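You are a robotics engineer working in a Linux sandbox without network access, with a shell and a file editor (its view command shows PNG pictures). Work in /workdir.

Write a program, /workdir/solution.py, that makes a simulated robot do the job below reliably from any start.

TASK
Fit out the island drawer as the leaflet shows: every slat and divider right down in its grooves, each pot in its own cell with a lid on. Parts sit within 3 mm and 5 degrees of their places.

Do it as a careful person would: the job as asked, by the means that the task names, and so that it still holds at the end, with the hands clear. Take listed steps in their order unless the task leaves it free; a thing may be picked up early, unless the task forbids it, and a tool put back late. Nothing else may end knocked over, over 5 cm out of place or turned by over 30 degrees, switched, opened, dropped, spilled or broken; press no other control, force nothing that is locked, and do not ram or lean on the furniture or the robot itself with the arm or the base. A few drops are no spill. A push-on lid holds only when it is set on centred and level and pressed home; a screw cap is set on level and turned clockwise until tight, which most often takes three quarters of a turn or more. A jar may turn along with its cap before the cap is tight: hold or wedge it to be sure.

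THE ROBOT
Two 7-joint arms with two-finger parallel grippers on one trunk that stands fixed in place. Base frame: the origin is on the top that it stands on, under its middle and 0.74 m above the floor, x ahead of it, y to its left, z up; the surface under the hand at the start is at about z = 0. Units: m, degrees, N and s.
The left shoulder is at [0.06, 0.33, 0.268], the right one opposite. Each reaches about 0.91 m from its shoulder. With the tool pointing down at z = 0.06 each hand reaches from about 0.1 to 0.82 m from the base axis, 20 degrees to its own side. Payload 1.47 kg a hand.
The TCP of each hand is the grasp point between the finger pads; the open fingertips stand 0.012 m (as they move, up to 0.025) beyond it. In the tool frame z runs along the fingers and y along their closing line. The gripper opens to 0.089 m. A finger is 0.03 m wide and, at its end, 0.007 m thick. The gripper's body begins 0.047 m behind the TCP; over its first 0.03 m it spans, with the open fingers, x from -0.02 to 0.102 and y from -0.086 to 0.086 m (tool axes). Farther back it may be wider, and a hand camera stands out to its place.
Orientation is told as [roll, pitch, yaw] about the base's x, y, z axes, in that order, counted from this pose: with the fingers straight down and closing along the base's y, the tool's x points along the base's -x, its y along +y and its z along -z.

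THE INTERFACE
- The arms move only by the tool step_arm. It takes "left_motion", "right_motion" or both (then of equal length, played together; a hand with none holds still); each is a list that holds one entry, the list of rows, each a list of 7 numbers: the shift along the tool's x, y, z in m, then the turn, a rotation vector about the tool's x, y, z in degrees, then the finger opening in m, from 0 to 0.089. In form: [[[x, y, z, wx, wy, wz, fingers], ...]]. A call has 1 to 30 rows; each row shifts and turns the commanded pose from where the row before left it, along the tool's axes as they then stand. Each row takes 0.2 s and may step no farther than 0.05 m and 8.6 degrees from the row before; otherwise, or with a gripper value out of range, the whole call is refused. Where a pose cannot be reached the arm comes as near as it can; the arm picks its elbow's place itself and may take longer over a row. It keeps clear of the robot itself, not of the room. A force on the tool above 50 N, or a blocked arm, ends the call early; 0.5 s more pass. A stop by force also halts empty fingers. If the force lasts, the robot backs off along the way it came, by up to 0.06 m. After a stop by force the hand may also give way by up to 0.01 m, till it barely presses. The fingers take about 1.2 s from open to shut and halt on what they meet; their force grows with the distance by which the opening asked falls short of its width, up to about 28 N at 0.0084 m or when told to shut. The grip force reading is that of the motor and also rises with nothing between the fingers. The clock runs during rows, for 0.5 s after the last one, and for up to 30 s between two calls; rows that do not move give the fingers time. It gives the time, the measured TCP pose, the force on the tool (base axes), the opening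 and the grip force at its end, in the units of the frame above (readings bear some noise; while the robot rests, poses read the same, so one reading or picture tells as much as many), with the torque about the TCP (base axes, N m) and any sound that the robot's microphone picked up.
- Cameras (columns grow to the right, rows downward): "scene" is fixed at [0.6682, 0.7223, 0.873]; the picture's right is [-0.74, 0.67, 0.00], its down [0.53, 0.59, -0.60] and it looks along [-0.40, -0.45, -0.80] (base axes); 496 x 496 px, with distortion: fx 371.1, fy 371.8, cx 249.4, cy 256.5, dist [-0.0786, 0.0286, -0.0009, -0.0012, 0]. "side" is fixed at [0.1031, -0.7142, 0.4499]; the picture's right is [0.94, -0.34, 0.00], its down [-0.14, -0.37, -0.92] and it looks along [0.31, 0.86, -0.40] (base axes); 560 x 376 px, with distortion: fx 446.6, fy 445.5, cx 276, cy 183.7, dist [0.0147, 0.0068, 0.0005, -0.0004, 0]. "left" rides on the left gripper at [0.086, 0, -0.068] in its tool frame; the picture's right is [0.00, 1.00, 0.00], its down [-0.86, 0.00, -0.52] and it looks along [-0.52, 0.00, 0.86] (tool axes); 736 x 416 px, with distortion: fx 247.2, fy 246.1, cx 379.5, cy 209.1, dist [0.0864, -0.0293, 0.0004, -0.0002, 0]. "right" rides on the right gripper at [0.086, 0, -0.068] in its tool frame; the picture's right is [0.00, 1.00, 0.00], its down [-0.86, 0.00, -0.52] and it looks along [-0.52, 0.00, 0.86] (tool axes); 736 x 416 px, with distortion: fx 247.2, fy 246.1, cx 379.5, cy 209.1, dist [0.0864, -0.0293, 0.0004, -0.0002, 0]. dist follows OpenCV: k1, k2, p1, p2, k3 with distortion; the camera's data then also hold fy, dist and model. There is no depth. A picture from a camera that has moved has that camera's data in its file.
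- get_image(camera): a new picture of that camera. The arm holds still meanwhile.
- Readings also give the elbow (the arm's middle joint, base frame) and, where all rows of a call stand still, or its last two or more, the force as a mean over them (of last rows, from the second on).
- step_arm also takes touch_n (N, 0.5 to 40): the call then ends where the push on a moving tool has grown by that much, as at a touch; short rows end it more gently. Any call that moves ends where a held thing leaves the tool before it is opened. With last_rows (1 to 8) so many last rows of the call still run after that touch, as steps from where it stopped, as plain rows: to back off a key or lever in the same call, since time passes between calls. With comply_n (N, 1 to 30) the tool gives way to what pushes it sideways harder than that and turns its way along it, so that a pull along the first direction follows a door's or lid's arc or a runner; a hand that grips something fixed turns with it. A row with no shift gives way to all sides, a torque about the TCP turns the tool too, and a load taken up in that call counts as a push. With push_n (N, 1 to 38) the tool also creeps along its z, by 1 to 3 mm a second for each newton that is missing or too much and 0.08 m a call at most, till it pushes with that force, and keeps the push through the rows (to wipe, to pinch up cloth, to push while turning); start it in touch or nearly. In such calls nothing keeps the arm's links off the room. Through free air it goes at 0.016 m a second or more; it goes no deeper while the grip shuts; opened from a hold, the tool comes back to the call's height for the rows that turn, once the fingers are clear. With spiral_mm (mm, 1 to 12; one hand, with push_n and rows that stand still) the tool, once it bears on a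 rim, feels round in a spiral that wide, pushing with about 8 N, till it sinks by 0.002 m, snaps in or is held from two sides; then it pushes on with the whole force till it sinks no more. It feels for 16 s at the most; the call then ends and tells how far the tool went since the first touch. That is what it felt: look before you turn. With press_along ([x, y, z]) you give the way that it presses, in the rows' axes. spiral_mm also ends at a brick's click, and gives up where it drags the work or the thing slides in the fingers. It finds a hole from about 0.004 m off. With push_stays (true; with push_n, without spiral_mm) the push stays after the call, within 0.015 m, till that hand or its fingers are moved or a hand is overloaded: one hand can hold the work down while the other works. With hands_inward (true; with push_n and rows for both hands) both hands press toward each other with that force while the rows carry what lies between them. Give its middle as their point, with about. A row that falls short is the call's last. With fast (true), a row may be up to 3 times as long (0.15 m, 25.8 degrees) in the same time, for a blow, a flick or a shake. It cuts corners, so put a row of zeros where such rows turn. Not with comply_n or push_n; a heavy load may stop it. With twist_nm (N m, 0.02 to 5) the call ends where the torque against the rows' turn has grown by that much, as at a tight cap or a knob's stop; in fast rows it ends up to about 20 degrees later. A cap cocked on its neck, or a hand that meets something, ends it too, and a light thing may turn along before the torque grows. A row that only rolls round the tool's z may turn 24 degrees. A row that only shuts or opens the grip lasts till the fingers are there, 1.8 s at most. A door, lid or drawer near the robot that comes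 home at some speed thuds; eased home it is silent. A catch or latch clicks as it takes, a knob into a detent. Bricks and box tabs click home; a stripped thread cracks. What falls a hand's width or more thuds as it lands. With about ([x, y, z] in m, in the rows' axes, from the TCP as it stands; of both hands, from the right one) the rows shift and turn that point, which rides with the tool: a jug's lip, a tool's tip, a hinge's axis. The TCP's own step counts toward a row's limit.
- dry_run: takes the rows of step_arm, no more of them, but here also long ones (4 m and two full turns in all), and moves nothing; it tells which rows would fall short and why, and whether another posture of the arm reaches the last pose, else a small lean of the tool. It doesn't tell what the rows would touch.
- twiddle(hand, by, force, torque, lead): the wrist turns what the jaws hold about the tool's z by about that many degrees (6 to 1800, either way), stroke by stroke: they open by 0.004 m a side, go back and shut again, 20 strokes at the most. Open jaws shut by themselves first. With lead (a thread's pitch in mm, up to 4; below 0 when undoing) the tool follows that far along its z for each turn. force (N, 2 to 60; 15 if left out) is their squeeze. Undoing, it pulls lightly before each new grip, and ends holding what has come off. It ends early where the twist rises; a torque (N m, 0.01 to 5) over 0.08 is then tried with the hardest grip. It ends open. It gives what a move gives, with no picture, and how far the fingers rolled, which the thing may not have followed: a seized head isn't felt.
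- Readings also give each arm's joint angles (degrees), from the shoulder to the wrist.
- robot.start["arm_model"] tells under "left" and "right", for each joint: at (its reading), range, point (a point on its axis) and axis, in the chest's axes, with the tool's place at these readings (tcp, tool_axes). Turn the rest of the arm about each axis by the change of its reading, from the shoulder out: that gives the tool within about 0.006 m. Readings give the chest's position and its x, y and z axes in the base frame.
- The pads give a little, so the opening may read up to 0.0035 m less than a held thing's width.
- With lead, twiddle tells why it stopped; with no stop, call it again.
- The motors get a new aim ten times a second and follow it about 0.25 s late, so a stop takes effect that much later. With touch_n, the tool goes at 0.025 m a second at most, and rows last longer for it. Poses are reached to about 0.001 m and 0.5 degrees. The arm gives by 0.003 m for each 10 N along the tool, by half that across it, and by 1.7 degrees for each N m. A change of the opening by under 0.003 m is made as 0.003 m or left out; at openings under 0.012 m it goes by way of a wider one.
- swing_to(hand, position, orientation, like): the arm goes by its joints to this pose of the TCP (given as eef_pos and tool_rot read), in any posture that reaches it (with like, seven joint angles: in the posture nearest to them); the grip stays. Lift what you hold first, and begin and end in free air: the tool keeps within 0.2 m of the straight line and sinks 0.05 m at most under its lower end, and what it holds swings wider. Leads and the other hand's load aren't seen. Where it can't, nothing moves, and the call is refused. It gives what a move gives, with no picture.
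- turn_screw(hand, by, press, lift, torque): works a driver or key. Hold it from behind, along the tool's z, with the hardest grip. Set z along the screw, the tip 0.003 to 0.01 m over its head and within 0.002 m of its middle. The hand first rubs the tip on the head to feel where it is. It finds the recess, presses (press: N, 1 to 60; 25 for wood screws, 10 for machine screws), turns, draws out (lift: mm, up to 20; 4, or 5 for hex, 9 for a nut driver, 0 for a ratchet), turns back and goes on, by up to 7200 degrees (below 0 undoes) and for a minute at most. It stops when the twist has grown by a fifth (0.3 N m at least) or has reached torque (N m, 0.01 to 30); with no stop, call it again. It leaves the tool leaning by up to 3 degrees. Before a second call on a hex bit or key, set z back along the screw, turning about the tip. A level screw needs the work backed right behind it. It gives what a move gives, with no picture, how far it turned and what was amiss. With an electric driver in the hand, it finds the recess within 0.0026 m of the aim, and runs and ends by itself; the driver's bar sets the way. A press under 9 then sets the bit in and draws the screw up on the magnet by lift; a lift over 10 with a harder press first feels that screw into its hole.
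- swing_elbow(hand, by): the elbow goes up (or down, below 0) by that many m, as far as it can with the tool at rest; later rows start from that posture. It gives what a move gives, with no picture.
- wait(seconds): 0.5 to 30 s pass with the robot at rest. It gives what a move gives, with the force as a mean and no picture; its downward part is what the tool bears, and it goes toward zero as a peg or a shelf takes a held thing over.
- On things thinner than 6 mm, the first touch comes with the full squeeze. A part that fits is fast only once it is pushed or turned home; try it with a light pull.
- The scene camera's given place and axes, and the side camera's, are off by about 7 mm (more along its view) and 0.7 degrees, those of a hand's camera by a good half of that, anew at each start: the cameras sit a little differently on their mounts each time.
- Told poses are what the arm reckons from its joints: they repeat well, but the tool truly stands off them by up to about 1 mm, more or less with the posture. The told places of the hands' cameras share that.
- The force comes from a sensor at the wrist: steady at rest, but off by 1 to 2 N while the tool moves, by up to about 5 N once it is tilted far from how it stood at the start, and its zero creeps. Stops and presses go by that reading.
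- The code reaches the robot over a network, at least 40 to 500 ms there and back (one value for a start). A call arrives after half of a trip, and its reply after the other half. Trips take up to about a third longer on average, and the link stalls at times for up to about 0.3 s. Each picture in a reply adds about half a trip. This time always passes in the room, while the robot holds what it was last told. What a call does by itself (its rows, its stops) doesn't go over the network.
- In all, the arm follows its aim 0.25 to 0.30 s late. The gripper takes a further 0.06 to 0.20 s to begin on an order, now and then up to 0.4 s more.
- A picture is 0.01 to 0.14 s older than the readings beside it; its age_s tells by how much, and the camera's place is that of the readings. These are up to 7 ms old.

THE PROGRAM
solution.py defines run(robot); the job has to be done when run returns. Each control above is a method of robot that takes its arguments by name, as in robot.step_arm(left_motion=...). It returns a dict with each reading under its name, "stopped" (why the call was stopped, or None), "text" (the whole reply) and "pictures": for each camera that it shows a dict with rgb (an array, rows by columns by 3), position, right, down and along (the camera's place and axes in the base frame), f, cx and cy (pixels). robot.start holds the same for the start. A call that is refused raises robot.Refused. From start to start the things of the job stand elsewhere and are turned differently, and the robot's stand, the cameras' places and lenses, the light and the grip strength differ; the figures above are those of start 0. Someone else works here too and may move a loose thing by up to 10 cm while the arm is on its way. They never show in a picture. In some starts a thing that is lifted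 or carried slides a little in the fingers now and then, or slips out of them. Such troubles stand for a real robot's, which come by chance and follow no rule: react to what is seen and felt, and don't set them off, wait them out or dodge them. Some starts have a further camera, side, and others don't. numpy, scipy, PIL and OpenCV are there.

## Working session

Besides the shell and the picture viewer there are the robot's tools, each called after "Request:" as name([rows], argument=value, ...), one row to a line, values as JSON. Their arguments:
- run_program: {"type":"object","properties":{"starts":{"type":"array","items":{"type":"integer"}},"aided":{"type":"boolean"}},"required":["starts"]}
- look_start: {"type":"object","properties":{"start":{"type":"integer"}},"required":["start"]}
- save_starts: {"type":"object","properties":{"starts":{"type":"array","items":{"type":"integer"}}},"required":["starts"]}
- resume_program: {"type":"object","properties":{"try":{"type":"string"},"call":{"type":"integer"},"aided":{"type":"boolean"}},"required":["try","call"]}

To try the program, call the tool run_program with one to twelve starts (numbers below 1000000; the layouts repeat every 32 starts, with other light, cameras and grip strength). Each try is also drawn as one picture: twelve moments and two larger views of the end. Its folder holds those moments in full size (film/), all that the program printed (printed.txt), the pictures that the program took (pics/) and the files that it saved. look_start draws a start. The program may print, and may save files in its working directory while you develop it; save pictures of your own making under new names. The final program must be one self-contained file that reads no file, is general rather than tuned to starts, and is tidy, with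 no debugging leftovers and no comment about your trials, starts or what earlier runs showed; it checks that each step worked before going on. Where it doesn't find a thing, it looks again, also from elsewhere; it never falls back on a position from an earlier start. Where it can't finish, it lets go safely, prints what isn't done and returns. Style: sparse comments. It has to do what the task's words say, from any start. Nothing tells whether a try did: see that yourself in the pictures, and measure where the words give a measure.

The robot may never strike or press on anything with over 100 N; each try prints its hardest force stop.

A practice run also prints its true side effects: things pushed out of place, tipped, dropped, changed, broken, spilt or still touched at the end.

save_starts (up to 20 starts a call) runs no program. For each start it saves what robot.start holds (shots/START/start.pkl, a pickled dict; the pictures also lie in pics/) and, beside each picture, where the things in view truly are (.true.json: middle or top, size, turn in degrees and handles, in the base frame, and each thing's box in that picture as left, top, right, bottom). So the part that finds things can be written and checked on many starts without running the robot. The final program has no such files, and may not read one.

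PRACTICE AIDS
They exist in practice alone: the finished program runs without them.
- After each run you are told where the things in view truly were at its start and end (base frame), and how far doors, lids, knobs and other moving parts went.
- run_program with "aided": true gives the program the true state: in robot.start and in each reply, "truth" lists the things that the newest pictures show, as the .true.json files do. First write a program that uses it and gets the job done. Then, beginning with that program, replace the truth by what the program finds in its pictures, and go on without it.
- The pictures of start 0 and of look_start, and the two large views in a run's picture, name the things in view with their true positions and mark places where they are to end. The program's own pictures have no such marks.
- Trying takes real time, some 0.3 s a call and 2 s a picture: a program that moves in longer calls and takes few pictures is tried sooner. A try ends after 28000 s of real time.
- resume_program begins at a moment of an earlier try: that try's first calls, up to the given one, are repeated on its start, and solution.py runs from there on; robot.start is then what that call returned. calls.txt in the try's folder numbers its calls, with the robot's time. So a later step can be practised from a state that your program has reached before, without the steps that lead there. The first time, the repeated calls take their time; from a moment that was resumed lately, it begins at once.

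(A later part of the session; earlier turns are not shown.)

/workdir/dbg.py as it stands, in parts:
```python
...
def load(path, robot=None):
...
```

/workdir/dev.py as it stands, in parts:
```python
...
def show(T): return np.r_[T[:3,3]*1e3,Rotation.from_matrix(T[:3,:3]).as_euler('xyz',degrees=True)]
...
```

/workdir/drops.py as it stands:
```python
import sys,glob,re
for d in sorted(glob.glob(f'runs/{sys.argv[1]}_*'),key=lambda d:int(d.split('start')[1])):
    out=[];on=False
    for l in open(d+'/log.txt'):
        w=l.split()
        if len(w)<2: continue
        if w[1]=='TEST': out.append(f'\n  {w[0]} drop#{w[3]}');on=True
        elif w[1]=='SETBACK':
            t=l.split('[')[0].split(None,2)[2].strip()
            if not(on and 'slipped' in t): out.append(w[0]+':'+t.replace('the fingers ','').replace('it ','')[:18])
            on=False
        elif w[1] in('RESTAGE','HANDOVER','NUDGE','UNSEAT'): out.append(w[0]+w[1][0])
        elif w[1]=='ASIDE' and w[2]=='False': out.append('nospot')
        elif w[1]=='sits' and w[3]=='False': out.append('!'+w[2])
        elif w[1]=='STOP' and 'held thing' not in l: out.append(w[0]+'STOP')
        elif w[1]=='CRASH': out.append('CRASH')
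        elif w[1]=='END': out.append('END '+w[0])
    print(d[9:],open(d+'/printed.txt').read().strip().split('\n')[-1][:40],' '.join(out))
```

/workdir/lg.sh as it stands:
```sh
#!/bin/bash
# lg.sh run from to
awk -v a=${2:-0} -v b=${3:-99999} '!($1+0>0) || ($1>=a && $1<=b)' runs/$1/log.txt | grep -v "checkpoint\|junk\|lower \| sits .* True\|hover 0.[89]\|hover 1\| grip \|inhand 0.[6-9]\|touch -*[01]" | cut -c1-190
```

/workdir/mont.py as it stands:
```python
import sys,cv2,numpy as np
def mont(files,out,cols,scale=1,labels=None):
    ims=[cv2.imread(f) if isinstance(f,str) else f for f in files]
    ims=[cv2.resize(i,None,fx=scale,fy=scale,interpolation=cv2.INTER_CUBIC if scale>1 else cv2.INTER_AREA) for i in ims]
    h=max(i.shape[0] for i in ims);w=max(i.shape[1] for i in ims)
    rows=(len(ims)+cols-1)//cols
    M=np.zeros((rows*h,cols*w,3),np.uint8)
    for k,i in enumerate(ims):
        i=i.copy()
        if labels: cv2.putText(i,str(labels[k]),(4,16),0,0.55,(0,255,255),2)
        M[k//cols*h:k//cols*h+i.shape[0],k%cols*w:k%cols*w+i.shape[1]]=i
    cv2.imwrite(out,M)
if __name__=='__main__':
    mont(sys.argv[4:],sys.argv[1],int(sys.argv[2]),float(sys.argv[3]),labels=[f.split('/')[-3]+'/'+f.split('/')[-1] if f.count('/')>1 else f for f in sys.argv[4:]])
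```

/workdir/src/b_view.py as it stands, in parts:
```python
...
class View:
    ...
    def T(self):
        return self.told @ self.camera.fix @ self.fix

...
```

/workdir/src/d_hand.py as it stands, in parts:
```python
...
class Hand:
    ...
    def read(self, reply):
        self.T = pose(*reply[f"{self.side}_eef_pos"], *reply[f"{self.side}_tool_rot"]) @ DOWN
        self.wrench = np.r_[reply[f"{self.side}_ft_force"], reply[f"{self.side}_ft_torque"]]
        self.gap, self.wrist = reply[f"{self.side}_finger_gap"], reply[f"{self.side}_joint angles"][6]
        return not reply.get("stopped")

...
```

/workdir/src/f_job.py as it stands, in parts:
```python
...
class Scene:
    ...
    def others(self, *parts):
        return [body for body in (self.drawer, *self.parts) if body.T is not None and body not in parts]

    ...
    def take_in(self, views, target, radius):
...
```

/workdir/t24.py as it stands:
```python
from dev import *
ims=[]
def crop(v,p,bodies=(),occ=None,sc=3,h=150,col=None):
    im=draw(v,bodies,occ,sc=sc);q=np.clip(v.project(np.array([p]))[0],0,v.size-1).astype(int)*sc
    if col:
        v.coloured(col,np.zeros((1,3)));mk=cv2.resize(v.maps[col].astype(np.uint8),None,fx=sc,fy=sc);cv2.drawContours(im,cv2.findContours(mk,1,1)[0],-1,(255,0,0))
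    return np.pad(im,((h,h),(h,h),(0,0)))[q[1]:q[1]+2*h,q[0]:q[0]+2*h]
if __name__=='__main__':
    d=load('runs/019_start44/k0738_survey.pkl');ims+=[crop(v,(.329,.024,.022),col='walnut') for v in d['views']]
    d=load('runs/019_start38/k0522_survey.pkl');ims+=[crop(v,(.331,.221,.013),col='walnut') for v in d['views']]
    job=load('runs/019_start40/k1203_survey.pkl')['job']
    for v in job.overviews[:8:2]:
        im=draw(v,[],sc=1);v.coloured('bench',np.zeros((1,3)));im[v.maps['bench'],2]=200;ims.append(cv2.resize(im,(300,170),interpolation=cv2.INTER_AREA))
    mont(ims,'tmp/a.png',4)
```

Request:
run_program(starts=[47,48,49,50,51,54], aided=true)

```text
start 47: the program ran to its end; ended at 3628 s after 1641 calls; force stops 0; side effects: none; picture: runs/020_start47/film.png
truly, at the start (base frame, m): cross slat middle [0.332, 0.577, 0.025], turned 0.0 degrees; grooved slat middle [0.33, 0.485, 0.025], turned 0.0 degrees; grooved slat middle [0.33, 0.531, 0.025], turned -180.0 degrees; grooved slat middle [0.33, 0.623, 0.025], turned 0.0 degrees; walnut divider middle [0.21, 0.015, 0.024], turned 0.0 degrees; walnut divider middle [0.21, -0.027, 0.024], turned 0.0 degrees; walnut divider middle [0.21, -0.069, 0.024], turned 0.0 degrees; walnut divider middle [0.21, -0.111, 0.024], turned 0.0 degrees; walnut divider middle [0.21, -0.153, 0.024], turned 0.0 degrees; blue spice pot middle [0.418, -0.089, 0.027], turned -71.0 degrees; oak pot lid middle [0.295, -0.218, 0.013], turned 59.0 degrees; white spice pot middle [0.306, 0.007, 0.027], turned -92.0 degrees; oak pot lid middle [0.488, -0.242, 0.013], turned -167.0 degrees; red spice pot middle [0.379, -0.01, 0.027], turned -94.0 degrees; oak pot lid middle [0.459, 0.014, 0.013], turned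 -86.0 degrees; yellow spice pot middle [0.294, -0.091, 0.027], turned -87.0 degrees
truly, at the end (base frame, m): cross slat middle [0.383, 0.249, 0.031], turned -90.0 degrees; grooved slat middle [0.32, 0.331, 0.031], turned 0.0 degrees; grooved slat middle [0.321, 0.249, 0.031], turned 0.0 degrees; grooved slat middle [0.32, 0.168, 0.031], turned 0.0 degrees; walnut divider middle [0.233, 0.374, 0.03], turned 90.0 degrees; walnut divider middle [0.232, 0.126, 0.03], turned 91.0 degrees; walnut divider middle [0.33, 0.127, 0.03], turned 91.0 degrees; walnut divider middle [0.331, 0.372, 0.03], turned 90.0 degrees; walnut divider middle [0.281, 0.209, 0.03], turned 89.0 degrees; blue spice pot middle [0.423, 0.373, 0.037], turned -72.0 degrees; oak pot lid middle [0.422, 0.127, 0.07], turned 49.0 degrees; white spice pot middle [0.423, 0.291, 0.037], turned -13.0 degrees; oak pot lid middle [0.422, 0.208, 0.07], turned -167.0 degrees; red spice pot middle [0.422, 0.209, 0.037], turned -94.0 degrees; oak pot lid middle [0.422, 0.291, 0.07], turned 124.0 degrees; yellow spice pot middle [0.423, 0.127, 0.037], turned 15.0 degrees
grooved slat: it slipped out of the fingers
grooved slat: it slipped out of the fingers
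divider: it slipped out of the fingers
divider: it slipped out of the fingers
divider: it slipped out of the fingers
divider: it slipped out of the fingers
white pot: it slipped out of the fingers
yellow pot: it slipped out of the fingers
lid: it slipped out of the fingers
lid: the fingers missed it
lid: it slipped out of the fingers
lid: it slipped out of the fingers
The drawer is fitted out.

start 48: the program ran to its end; ended at 4327 s after 2001 calls; force stops 0; side effects: none; picture: runs/020_start48/film.png
truly, at the start (base frame, m): cross slat middle [0.332, 0.577, 0.025], turned 0.0 degrees; grooved slat middle [0.33, 0.485, 0.025], turned 0.0 degrees; grooved slat middle [0.33, 0.531, 0.025], turned -180.0 degrees; grooved slat middle [0.33, 0.623, 0.025], turned 0.0 degrees; walnut divider middle [0.21, 0.015, 0.024], turned 0.0 degrees; walnut divider middle [0.21, -0.027, 0.024], turned 0.0 degrees; walnut divider middle [0.21, -0.069, 0.024], turned 0.0 degrees; walnut divider middle [0.21, -0.111, 0.024], turned 0.0 degrees; walnut divider middle [0.21, -0.153, 0.024], turned 0.0 degrees; blue spice pot middle [0.419, -0.073, 0.027], turned -76.0 degrees; oak pot lid middle [0.123, -0.173, 0.013], turned -163.0 degrees; white spice pot middle [0.306, 0.026, 0.027], turned -24.0 degrees; oak pot lid middle [0.436, -0.227, 0.013], turned -171.0 degrees; red spice pot middle [0.388, 0.005, 0.027], turned -87.0 degrees; oak pot lid middle [0.468, 0.011, 0.013], turned -90.0 degrees; yellow spice pot middle [0.33, -0.109, 0.027], turned -109.0 degrees
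truly, at the end (base frame, m): cross slat middle [0.383, 0.25, 0.031], turned -90.0 degrees; grooved slat middle [0.32, 0.168, 0.031], turned 0.0 degrees; grooved slat middle [0.32, 0.332, 0.031], turned 0.0 degrees; grooved slat middle [0.321, 0.25, 0.031], turned 0.0 degrees; walnut divider middle [0.232, 0.374, 0.03], turned 90.0 degrees; walnut divider middle [0.232, 0.127, 0.03], turned -90.0 degrees; walnut divider middle [0.33, 0.373, 0.03], turned -90.0 degrees; walnut divider middle [0.331, 0.127, 0.03], turned -90.0 degrees; walnut divider middle [0.281, 0.209, 0.03], turned 90.0 degrees; blue spice pot middle [0.423, 0.373, 0.037], turned -75.0 degrees; oak pot lid middle [0.423, 0.128, 0.07], turned 17.0 degrees; white spice pot middle [0.422, 0.291, 0.037], turned -114.0 degrees; oak pot lid middle [0.423, 0.373, 0.07], turned -170.0 degrees; red spice pot middle [0.423, 0.209, 0.037], turned -87.0 degrees; oak pot lid middle [0.423, 0.209, 0.07], turned -21.0 degrees; yellow spice pot middle [0.423, 0.128, 0.037], turned 139.0 degrees
cross slat: it slipped out of the fingers
grooved slat: it slipped out of the fingers
divider: it slipped out of the fingers
divider: it slipped out of the fingers
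divider: it slipped out of the fingers
blue pot: it slipped out of the fingers
yellow pot: it slipped out of the fingers
lid: it slipped out of the fingers
lid: the fingers met something
lid: the fingers met something
lid: the fingers met something
lid: it slipped out of the fingers
The drawer is fitted out.

start 49: the program ran to its end; ended at 1887 s after 884 calls; force stops 0; side effects: none; picture: runs/020_start49/film.png
truly, at the start (base frame, m): cross slat middle [0.332, 0.577, 0.025], turned 0.0 degrees; grooved slat middle [0.33, 0.485, 0.025], turned 0.0 degrees; grooved slat middle [0.33, 0.531, 0.025], turned -180.0 degrees; grooved slat middle [0.33, 0.623, 0.025], turned 0.0 degrees; walnut divider middle [0.21, 0.015, 0.024], turned 0.0 degrees; walnut divider middle [0.21, -0.027, 0.024], turned 0.0 degrees; walnut divider middle [0.21, -0.069, 0.024], turned 0.0 degrees; walnut divider middle [0.21, -0.111, 0.024], turned 0.0 degrees; walnut divider middle [0.21, -0.153, 0.024], turned 0.0 degrees; blue spice pot middle [0.391, -0.082, 0.027], turned -89.0 degrees; oak pot lid middle [0.334, -0.211, 0.013], turned 166.0 degrees; white spice pot middle [0.301, 0.02, 0.027], turned 88.0 degrees; oak pot lid middle [0.423, -0.218, 0.013], turned 159.0 degrees; red spice pot middle [0.383, 0.013, 0.027], turned -80.0 degrees; oak pot lid middle [0.499, -0.008, 0.013], turned -65.0 degrees; yellow spice pot middle [0.317, -0.082, 0.027], turned -86.0 degrees
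truly, at the end (base frame, m): cross slat middle [0.385, 0.25, 0.031], turned -90.0 degrees; grooved slat middle [0.321, 0.25, 0.031], turned 0.0 degrees; grooved slat middle [0.321, 0.331, 0.031], turned 0.0 degrees; grooved slat middle [0.321, 0.168, 0.031], turned 0.0 degrees; walnut divider middle [0.327, 0.127, 0.013], turned -22.0 degrees; walnut divider middle [0.21, -0.027, 0.024], turned 0.0 degrees; walnut divider middle [0.21, -0.069, 0.024], turned 0.0 degrees; walnut divider middle [0.21, -0.111, 0.024], turned 0.0 degrees; walnut divider middle [0.21, -0.153, 0.024], turned 0.0 degrees; blue spice pot middle [0.391, -0.082, 0.027], turned -89.0 degrees; oak pot lid middle [0.334, -0.211, 0.013], turned 166.0 degrees; white spice pot middle [0.301, 0.02, 0.027], turned 88.0 degrees; oak pot lid middle [0.423, -0.218, 0.013], turned 159.0 degrees; red spice pot middle [0.383, 0.013, 0.027], turned -80.0 degrees; oak pot lid middle [0.499, -0.008, 0.013], turned -65.0 degrees; yellow spice pot middle [0.317, -0.082, 0.027], turned -86.0 degrees
cross slat: it slipped out of the fingers
divider: it slipped out of the fingers
divider: the fingers missed it
divider: the fingers missed it
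Not in place: 5 x divider, 1 x blue pot, 1 x white pot, 1 x red pot, 1 x yellow pot, 4 x lid

start 50: the program ran to its end; ended at 2768 s after 1225 calls; force stops 0; side effects: none; picture: runs/020_start50/film.png
truly, at the start (base frame, m): cross slat middle [0.332, 0.577, 0.025], turned 0.0 degrees; grooved slat middle [0.33, 0.485, 0.025], turned 0.0 degrees; grooved slat middle [0.33, 0.531, 0.025], turned -180.0 degrees; grooved slat middle [0.33, 0.623, 0.025], turned 0.0 degrees; walnut divider middle [0.21, 0.015, 0.024], turned 0.0 degrees; walnut divider middle [0.21, -0.027, 0.024], turned 0.0 degrees; walnut divider middle [0.21, -0.069, 0.024], turned 0.0 degrees; walnut divider middle [0.21, -0.111, 0.024], turned 0.0 degrees; walnut divider middle [0.21, -0.153, 0.024], turned 0.0 degrees; blue spice pot middle [0.389, -0.129, 0.027], turned -96.0 degrees; oak pot lid middle [0.299, -0.19, 0.013], turned 16.0 degrees; white spice pot middle [0.304, -0.004, 0.027], turned 177.0 degrees; oak pot lid middle [0.537, -0.219, 0.013], turned -24.0 degrees; red spice pot middle [0.382, 0.006, 0.027], turned -93.0 degrees; oak pot lid middle [0.478, -0.028, 0.013], turned -100.0 degrees; yellow spice pot middle [0.298, -0.086, 0.027], turned -82.0 degrees
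truly, at the end (base frame, m): cross slat middle [0.383, 0.25, 0.031], turned -90.0 degrees; grooved slat middle [0.321, 0.25, 0.031], turned 0.0 degrees; grooved slat middle [0.32, 0.332, 0.031], turned 0.0 degrees; grooved slat middle [0.321, 0.168, 0.031], turned 0.0 degrees; walnut divider middle [0.232, 0.374, 0.03], turned 90.0 degrees; walnut divider middle [0.282, 0.209, 0.03], turned -90.0 degrees; walnut divider middle [0.21, -0.069, 0.024], turned 0.0 degrees; walnut divider middle [0.418, 0.127, 0.029], turned -90.0 degrees; walnut divider middle [0.331, 0.373, 0.03], turned -90.0 degrees; blue spice pot middle [0.389, -0.129, 0.027], turned -96.0 degrees; oak pot lid middle [0.299, -0.19, 0.013], turned 16.0 degrees; white spice pot middle [0.304, -0.004, 0.027], turned 177.0 degrees; oak pot lid middle [0.537, -0.219, 0.013], turned -24.0 degrees; red spice pot middle [0.382, 0.006, 0.027], turned -93.0 degrees; oak pot lid middle [0.478, -0.028, 0.013], turned -100.0 degrees; yellow spice pot middle [0.298, -0.086, 0.027], turned -82.0 degrees
cross slat: it slipped out of the fingers
divider: it slipped out of the fingers
divider: it slipped out of the fingers
divider: it slipped out of the fingers
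divider: the fingers can't get at it
divider: the fingers can't get at it
divider: the fingers can't get at it
divider: the fingers can't get at it
divider: the fingers can't get at it
divider: the fingers can't get at it
divider: the fingers can't get at it
Not in place: 2 x divider, 1 x blue pot, 1 x white pot, 1 x red pot, 1 x yellow pot, 4 x lid

start 51: the program ran to its end; ended at 2070 s after 1090 calls; force stops 0; side effects: none; picture: runs/020_start51/film.png
truly, at the start (base frame, m): cross slat middle [0.332, 0.577, 0.025], turned 0.0 degrees; grooved slat middle [0.33, 0.485, 0.025], turned 0.0 degrees; grooved slat middle [0.33, 0.531, 0.025], turned -180.0 degrees; grooved slat middle [0.33, 0.623, 0.025], turned 0.0 degrees; walnut divider middle [0.21, 0.015, 0.024], turned 0.0 degrees; walnut divider middle [0.21, -0.027, 0.024], turned 0.0 degrees; walnut divider middle [0.21, -0.069, 0.024], turned 0.0 degrees; walnut divider middle [0.21, -0.111, 0.024], turned 0.0 degrees; walnut divider middle [0.21, -0.153, 0.024], turned 0.0 degrees; blue spice pot middle [0.403, -0.07, 0.027], turned -97.0 degrees; oak pot lid middle [0.276, -0.273, 0.013], turned -96.0 degrees; white spice pot middle [0.317, 0.018, 0.027], turned -84.0 degrees; oak pot lid middle [0.387, -0.231, 0.013], turned -58.0 degrees; red spice pot middle [0.394, 0.023, 0.027], turned -86.0 degrees; oak pot lid middle [0.495, 0.028, 0.013], turned -104.0 degrees; yellow spice pot middle [0.302, -0.114, 0.027], turned -53.0 degrees
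truly, at the end (base frame, m): cross slat middle [0.383, 0.25, 0.031], turned -90.0 degrees; grooved slat middle [0.321, 0.25, 0.031], turned 0.0 degrees; grooved slat middle [0.32, 0.332, 0.031], turned 0.0 degrees; grooved slat middle [0.32, 0.168, 0.031], turned 0.0 degrees; walnut divider middle [0.422, 0.301, 0.033], turned 180.0 degrees; walnut divider middle [0.21, -0.027, 0.024], turned 0.0 degrees; walnut divider middle [0.21, -0.069, 0.024], turned 0.0 degrees; walnut divider middle [0.21, -0.111, 0.024], turned 0.0 degrees; walnut divider middle [0.21, -0.153, 0.024], turned 0.0 degrees; blue spice pot middle [0.403, -0.07, 0.027], turned -97.0 degrees; oak pot lid middle [0.276, -0.273, 0.013], turned -96.0 degrees; white spice pot middle [0.317, 0.018, 0.027], turned -84.0 degrees; oak pot lid middle [0.387, -0.231, 0.013], turned -58.0 degrees; red spice pot middle [0.394, 0.023, 0.027], turned -86.0 degrees; oak pot lid middle [0.495, 0.028, 0.013], turned -104.0 degrees; yellow spice pot middle [0.302, -0.114, 0.027], turned -53.0 degrees
grooved slat: it slipped out of the fingers
divider: it slipped out of the fingers
divider: the fingers can't get at it
divider: the fingers met something
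divider: the fingers can't get at it
divider: the fingers can't get at it
divider: the fingers can't get at it
divider: the fingers can't get at it
divider: the fingers met something
divider: the fingers can't get at it
Not in place: 5 x divider, 1 x blue pot, 1 x white pot, 1 x red pot, 1 x yellow pot, 4 x lid

start 54: the program ran to its end; ended at 3348 s after 1819 calls; force stops 0; side effects: none; picture: runs/020_start54/film.png
truly, at the start (base frame, m): cross slat middle [0.382, 0.577, 0.025], turned 0.0 degrees; grooved slat middle [0.301, 0.449, 0.021], turned -178.0 degrees; grooved slat middle [0.38, 0.531, 0.025], turned -180.0 degrees; grooved slat middle [0.364, 0.721, 0.021], turned -177.0 degrees; walnut divider middle [0.26, 0.015, 0.024], turned 0.0 degrees; walnut divider middle [0.26, -0.027, 0.024], turned 0.0 degrees; walnut divider middle [0.26, -0.069, 0.024], turned 0.0 degrees; walnut divider middle [0.26, -0.111, 0.024], turned 0.0 degrees; walnut divider middle [0.26, -0.153, 0.024], turned 0.0 degrees; blue spice pot middle [0.457, -0.101, 0.027], turned -80.0 degrees; oak pot lid middle [0.476, -0.176, 0.013], turned -91.0 degrees; white spice pot middle [0.364, 0.011, 0.027], turned -101.0 degrees; oak pot lid middle [0.288, -0.297, 0.013], turned 24.0 degrees; red spice pot middle [0.446, 0.003, 0.027], turned -114.0 degrees; oak pot lid middle [0.585, 0.004, 0.013], turned -59.0 degrees; yellow spice pot middle [0.356, -0.076, 0.027], turned -91.0 degrees
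truly, at the end (base frame, m): cross slat middle [0.433, 0.25, 0.031], turned -90.0 degrees; grooved slat middle [0.37, 0.332, 0.031], turned 0.0 degrees; grooved slat middle [0.37, 0.25, 0.031], turned 0.0 degrees; grooved slat middle [0.37, 0.169, 0.031], turned 0.0 degrees; walnut divider middle [0.331, 0.209, 0.03], turned -90.0 degrees; walnut divider middle [0.282, 0.374, 0.03], turned -90.0 degrees; walnut divider middle [0.38, 0.127, 0.03], turned 90.0 degrees; walnut divider middle [0.381, 0.373, 0.03], turned 90.0 degrees; walnut divider middle [0.281, 0.128, 0.03], turned 90.0 degrees; blue spice pot middle [0.472, 0.374, 0.037], turned -79.0 degrees; oak pot lid middle [0.471, 0.373, 0.07], turned -91.0 degrees; white spice pot middle [0.472, 0.291, 0.037], turned -120.0 degrees; oak pot lid middle [0.473, 0.291, 0.07], turned 18.0 degrees; red spice pot middle [0.472, 0.21, 0.037], turned -47.0 degrees; oak pot lid middle [0.472, 0.128, 0.07], turned -20.0 degrees; yellow spice pot middle [0.472, 0.127, 0.037], turned -91.0 degrees
grooved slat: it slipped out of the fingers
divider: it slipped out of the fingers
divider: it slipped out of the fingers
divider: it slipped out of the fingers
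blue pot: it isn't where it was
white pot: it slipped out of the fingers
red pot: it slipped out of the fingers
lid: it slipped out of the fingers
lid: it slipped out of the fingers
lid: it slipped out of the fingers
lid: the fingers met something
The drawer is fitted out.
```

```bash
cd /workdir && python3 drops.py 020
```

```text
start47 The drawer is fitted out. 
  168 drop#2 245:slipped out of the 294H 
  468 drop#5 534H 
  631 drop#6 
  694 drop#7 759H 842H 904:slipped out of the 
  1008 drop#10 
  1141 drop#12 1155H 
  1260 drop#13 1337:missed it 1380H 
  1393 drop#14 1457R 1545R 1585:slipped out of the END 1641
start48 The drawer is fitted out. 
  85 drop#0 229:slipped out of the 
  303 drop#4 
  419 drop#5 
  532 drop#6 597H 680R 749H 
  860 drop#9 924H !9 !9 
  1103 drop#12 1167H 1315H 
  1434 drop#13 1591H 1602:met something 1666H 1677:met something 1741R 
  1755 drop#14 1797H 1808:met something 1822H 
  1835 drop#15 1926R END 2001
start49 Not in place: 5 x divider, 1 x blue pot, 
  161 drop#0 226H 
  457 drop#4 523N 542H 554:missed it 617H 629:missed it 692N 711N 730N 749N 806N 825N 844N 863N END 884
start50 Not in place: 2 x divider, 1 x blue pot, 
  85 drop#0 
  365 drop#5 430H 
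  567 drop#7 633H 645:slipped out of the 709N 727:can't get at it 789:can't get at it 864N 883:can't get at it 945:can't get at it 1007:can't get at it !6 1075:can't get at it 1137:can't get at it !6 1205N END 1225
start51 Not in place: 5 x divider, 1 x blue pot, 
  231 drop#3 296H 
  408 drop#4 474:can't get at it 536N 592H 603:met something 667:can't get at it 729:can't get at it 791:can't get at it 853:can't get at it 915N 933H 944:met something 1008:can't get at it 1070N END 1090
start54 The drawer is fitted out. 
  170 drop#2 235H 
  411 drop#5 476H 
  577 drop#6 
  692 drop#7 848:isn't where was 
  904 drop#10 968H 1117H 
  1207 drop#11 
  1354 drop#13 
  1423 drop#14 
  1528 drop#15 1593R 1604:met something 1668R 1728H END 1819
```

```bash
cd /workdir && ./lg.sh 020_start49 457 884 | grep -v "drawer\|SOUND\|STOP" | cut -c1-150 | head -24; echo; ./lg.sh 020_start51 408 700 | grep -v "drawer\|SOUND\|STOP"| cut -c1-150 | head -16; echo;  ./lg.sh 020_start50 567 800 | grep -v "drawer\|SOUND\|STOP"| cut -c1-150 | head -14
```

```text
457 TEST DROP 4 [335.9 132.5 103.4 0 0 -142.3]
458 SETBACK it slipped out of the fingers [344.0 138.7 126.9 -180.0 -23.9 -142.4] true[-126.0 -117.6 -79.1]
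472 found divider False 0.89 [310.9 127.2 12.7 90.0 0.09 149.7] true[-1.9 -0.2 0.3] tilt90
499   review red pot 0.45 [383.6 13.9 24.9 -0.14 0.11 0] true[-0.6 -0.9 2.1]
511   review lid 0.69 [336.7 -211.2 11.8 1.31 0.28 0] true[-2.7 0.2 1.1]
511 found red pot True 0.83 [385.1 14.5 26.2 -0.52 -0.34 1.3] true[-2.1 -1.5 0.8]
523 NUDGE divider left [311.2 128.3 11.8 -89.8 -0.27 150.0] [285.4 128.3 37.5 0 0 90.0] [-42.0 -0.03 0]
542   review lid 0.7 [425.5 -217.4 13.0 -0.39 -0.8 0] true[-2.5 -0.6 0]
542 found divider False 0.89 [308.8 127.6 12.6 92.1 1.09 150.1] true[-1.8 -0.6 0.4] tilt90
542 HANDOVER divider left [308.8 127.6 12.6 -87.9 1.09 150.1] [308.8 128.2 28.1 1.09 -2.06 -119.9] 0.075
554 SETBACK the fingers missed it [310.1 123.1 68.2 179.7 -3.1 70.2] true[-1.2 0.1 -0.8] tilt90
567   review lid 0.69 [335.9 -210.0 12.9 0.32 -0.1 -0] true[-1.9 -1 0.1]
567 found divider False 0.94 [316.3 128.1 12.7 90.0 0.01 153.5] true[-2.3 -0.1 0.3] tilt90
605   review blue pot 0.62 [394.6 -81.3 24.8 1.23 -0.29 -0.01] true[-3.6 -0.6 2.3]
617 HANDOVER divider left [316.5 129.4 11.6 -89.5 0.4 153.8] [316.5 129.6 27.2 0.4 -0.51 -116.2] 0.075
629 SETBACK the fingers missed it [313.0 124.1 75.3 178.6 -4.1 74.3] true[-1.7 0.1 -1.4] tilt90
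642   review lid 0.69 [500.2 -7.04 14.4 0.47 -0.42 -0.01] true[-1.2 -1 -1.4]
642 found divider False 0.94 [331.4 125.2 12.7 90.0 0.01 157.9] true[-2.5 -0.3 0.3] tilt90
668   review white pot 0.55 [302.3 21.5 25.9 -0.37 -0.18 0] true[-1.3 -1.5 1.1]
680 found white pot True 0.93 [303.6 21.2 25.7 -0.14 0.09 3.94] true[-2.6 -1.2 1.3]
692 NUDGE divider left [331.6 126.6 12.0 89.7 0.03 157.8] [331.6 126.8 36.9 0 0 90.3] [-35.0 -0.21 0]
711 found divider False 0.93 [329.1 125.3 12.1 89.2 -0.14 157.8] true[-2.1 -0.3 0.9] tilt90
711 NUDGE divider left [329.1 125.3 12.1 89.2 -0.14 157.8] [330.2 125.8 37.8 0 0 -67.2] [15.7 6.6 0]
730 found divider False 0.93 [331.2 126.2 12.7 90.0 0.02 158.0] true[-2.3 -0.2 0.3] tilt90

408 TEST DROP 4 [387.4 304.7 103.4 -0.09 0 78.5]
409 SETBACK it slipped out of the fingers [389.4 314.5 127.5 -179.9 -23.9 -101.5] true[-177.5 -289.7 -79.2]
423 found divider False 0.71 [423.7 302.0 37.1 84.4 33.7 -179.9] true[-1.7 -1 -4.1] tilt90
474 SETBACK the fingers can't get at it [321.0 248.2 186.8 -179.9 -1.9 90.1] true[-3.3 -0.8 -1.9] tilt90
486 found divider False 0.78 [422.9 301.4 32.4 86.6 -32.4 0.27] true[-0.9 -0.4 0.6] tilt90
536 NUDGE divider left [425.2 300.7 34.7 86.4 -30.9 0.45] [425.2 297.2 68.9 0 0 179.8] [-0.05 -17.0 0]
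592 found divider False 0.78 [423.4 300.9 37.7 91.0 -34.5 -0.22] true[-1.4 0.1 -4.7] tilt90
592 HANDOVER divider left [423.4 300.9 37.7 -89.0 -34.5 -0.22] [444.1 300.4 79.7 -0.84 -10.5 -179.5] 0.04
603 SETBACK the fingers met something [459.3 300.1 118.5 -179.5 13.7 0] true[-3.5 0.3 -0.5] tilt90
617   review blue pot 0.68 [402.8 -70.8 25.1 1.77 0.3 0] true[0.2 0.8 1.9]
617 found divider False 0.69 [425.4 301.2 33.8 89.4 -40.1 -0.94] true[-3.4 -0.2 -0.8] tilt90
655   review blue pot 0.69 [405.4 -71.5 24.4 0.61 1.1 0] true[-2.4 1.5 2.6]
667 SETBACK the fingers can't get at it [320.8 248.4 186.8 -179.9 -2 89.9] true[-3.3 -0.3 -1.9] tilt90
679 found divider False 0.76 [424.8 301.6 36.1 91.8 -32.4 -0.44] true[-2.8 -0.6 -3.1] tilt90

567 TEST DROP 7 [383.6 144.6 103.0 0.2 0 89.9]
568 SETBACK it slipped out of the fingers [383.7 144.4 129.2 -179.8 0 89.9] true[-102.6 64.5 -72.9]
582 found divider False 0.74 [422.2 123.8 35.7 93.3 37.8 107.0] true[0.8 1.2 0.3] tilt90
621   review blue pot 0.7 [387.3 -131.2 26.1 0 0.47 0] true[1.7 2.2 0.9]
633 HANDOVER divider left [421.9 123.2 35.4 -88.5 37.7 106.8] [431.6 92.4 80.2 1.18 7.68 106.0] 0.04
645 SETBACK it slipped out of the fingers [431.1 96.2 102.5 -178.9 -9.4 -83.5] true[-5.4 -2.1 -19.8] tilt90
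672 found divider False 0.69 [415.8 123.3 13.0 90.0 0.01 86.9] true[2.2 3.7 16.0] tilt90
709 NUDGE divider left [416.7 120.3 15.7 89.8 0.06 88.9] [416.9 120.3 40.6 0 0 -0.1] [0.03 20.0 0]
727 found divider False 0.82 [417.1 126.3 27.5 91.2 25.5 90.2] true[0.9 0.7 1.5] tilt90
727 SETBACK the fingers can't get at it [415.6 119.0 216.3 -179.8 -1.9 -109.9] true[0.9 0.7 1.5] tilt90
739 found divider False 0.82 [417.2 126.3 27.3 90.8 25.9 90.0] true[0.8 0.7 1.7] tilt90
765   review red pot 0.68 [382.0 4.68 28.0 0.9 -0.55 -0.01] true[0 1.3 -1]
789 SETBACK the fingers can't get at it [319.7 247.8 187.3 -179.9 -2.1 89.9] true[1.2 0.7 0.6] tilt90
```

```bash
cd /workdir && cat > t33.py <<'E'
from t24 import *
import dev
dev.note=lambda *a:None
for f in ('020_start49/k0472','020_start51/k0486','020_start50/k0739'):
    k=load(f'runs/{f}_survey.pkl');j=k['job'];old=[p for p in j.parts if p.T is None];j.take_in(k['views'],k['target'],.85*k['distance'])
    b=[p for p in old if p.T is not None][0];print(show(b.T))
    ims+=[crop(v,b.T[:3,3],[b],j.others(b),h=170) for v in k['views']]
mont(ims,'tmp/a.png',4)
E
python3 t33.py; grep " drawer" runs/020_start49/log.txt | tr '\n' ' '
```

```text
[310.83 127.23  12.44  90.67   1.01 149.69]
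[426.04 301.17  34.86  95.28  36.09 179.73]
[417.25 126.31  27.1   92.05  24.82  90.18]
226  drawer [-0.17 0 0 0 0 0.02] 322  drawer [0.11 -0.03 0 0 0 0.01] 444  drawer [-0.02 0.53 0 0 0 0.01] 523  drawer [-0.07 0.1 0 0 0 -0.01] 617  drawer [1.27 -1.12 0 0 0 0.3] 692  drawer [0.05 0.02 0 0 0 0.01] 
```

View /workdir/tmp/a.png

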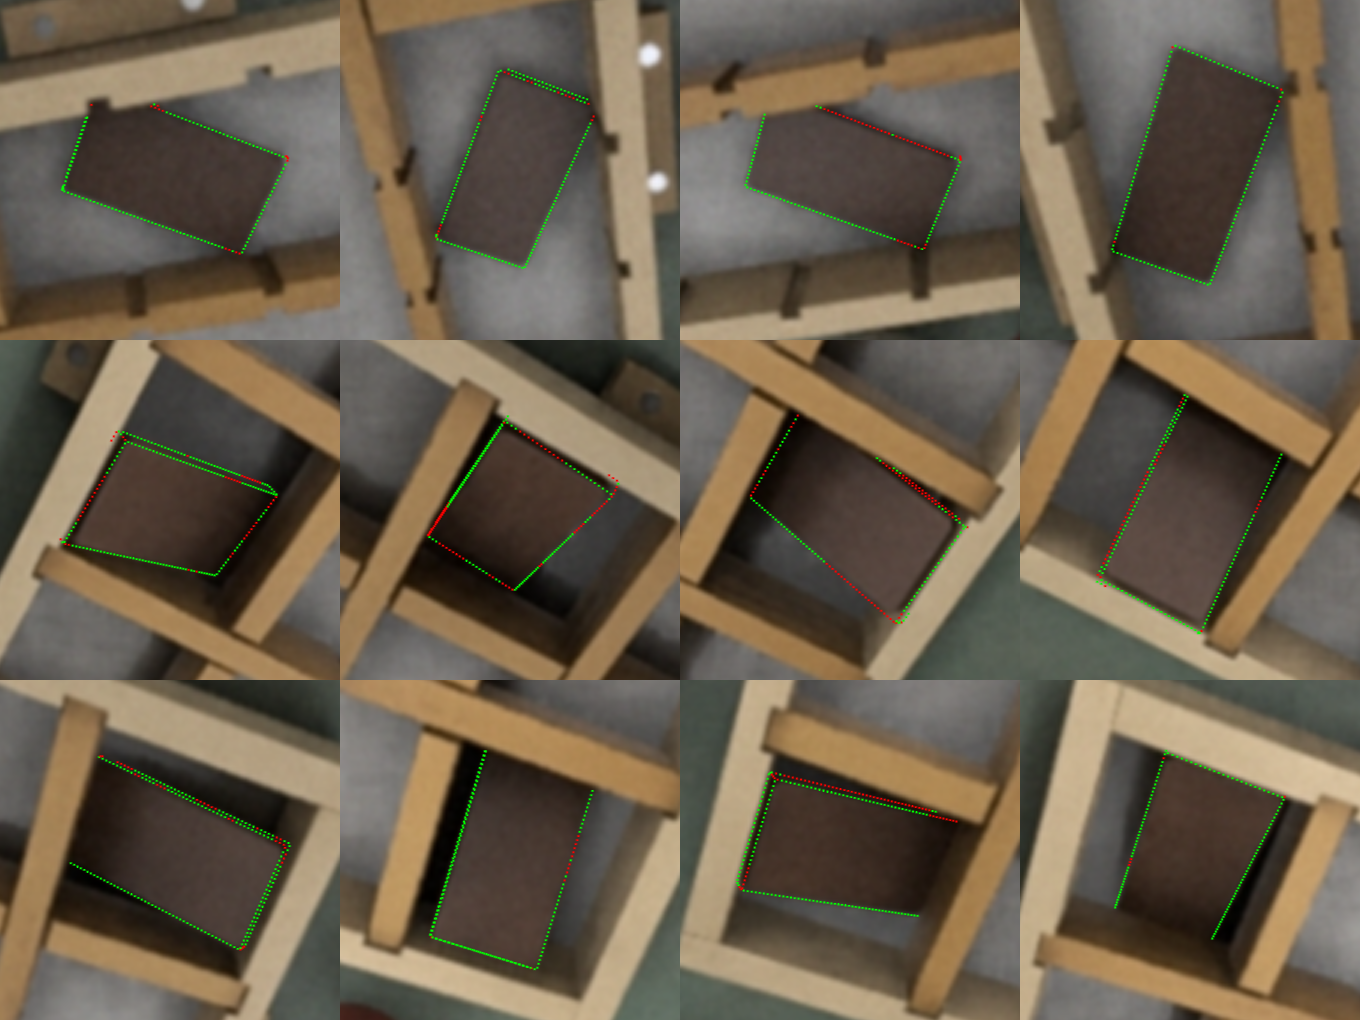

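```bash
cd /workdir && python3 - <<'E'
import glob,re
for d in sorted(glob.glob('runs/01[1-9]_*')+glob.glob('runs/02*')):
    try: L=open(d+'/log.txt').read().split('\n')
    except: continue
    test=False;g=0;what=''
    for i,l in enumerate(L):
        w=l.split()
        if len(w)<2: continue
        if w[1] in('==','HANDOVER','RESTAGE'): what=' '.join(w[1:5])[:22]
        if w[1]=='grip': g=int(w[0]);test=False
        if w[1]=='TEST': test=True
        if w[1]=='SETBACK' and 'slipped' in l and not test:
            f=next((x for x in L[i:i+12] if ' found ' in x),'')
            print(d[5:],what,'+',int(w[0])-g,re.findall(r'\[(\S+ \S+ \S+)',l)[:1],re.findall(r'\[(\S+ \S+ \S+ \S+ \S+)',f)[:1])
E
```

```text
011_start4 == 3 grooved slat + 2 ['329.0 530.4 98.8'] ['329.5 531.5 24.5 -0.17 -0.05']
013_start13 == 7 divider left + 2 ['261.1 -68.4 95.4'] ['260.0 -69.9 24.1 -0.62 0.01']
015_start14 == 1 grooved slat + 2 ['379.9 621.6 109.2'] ['381.1 626.0 25.0 -19.0 0.11']
015_start17 == 11 red pot + 2 ['382.7 12.6 134.0'] ['393.6 -54.1 27.4 101.1 88.0']
015_start17 HANDOVER red pot right + 2 ['392.1 -44.1 147.6'] ['407.7 -68.3 25.6 -73.6 80.5']
015_start17 == 15 lid right + 3 ['483.0 34.9 149.4'] ['477.6 -19.8 13.5 0.06 0']
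016_start34 HANDOVER grooved slat  + 3 ['388.9 501.3 254.0'] ['354.8 532.3 15.6 88.9 4.24']
019_start40 HANDOVER divider left  + 8 ['472.4 -175.8 163.0'] ['447.2 -166.8 2.64 95.1 1.06']
019_start46 == 11 red pot + 2 ['441.7 7.1 108.9'] ['438.0 8.84 27.7 0.11 -0.28']
020_start47 == 2 grooved slat + 2 ['331.3 530.9 127.5'] ['329.8 530.6 25.0 -0.34 0.14']
020_start47 == 8 divider right + 2 ['546.0 -3.9 102.6'] ['546.6 -6.03 20.6 -0.28 -0.02']
020_start47 == 16 lid left + 3 ['382.6 -63.0 149.5'] ['385.5 -87.1 13.4 -0.02 -0.25']
020_start48 == 3 grooved slat + 2 ['329.2 530.6 89.5'] ['329.3 529.7 24.9 -0.36 -0.04']
020_start50 HANDOVER divider left  + 2 ['431.1 96.2 102.5'] ['415.8 123.3 13.0 90.0 0.01']
```

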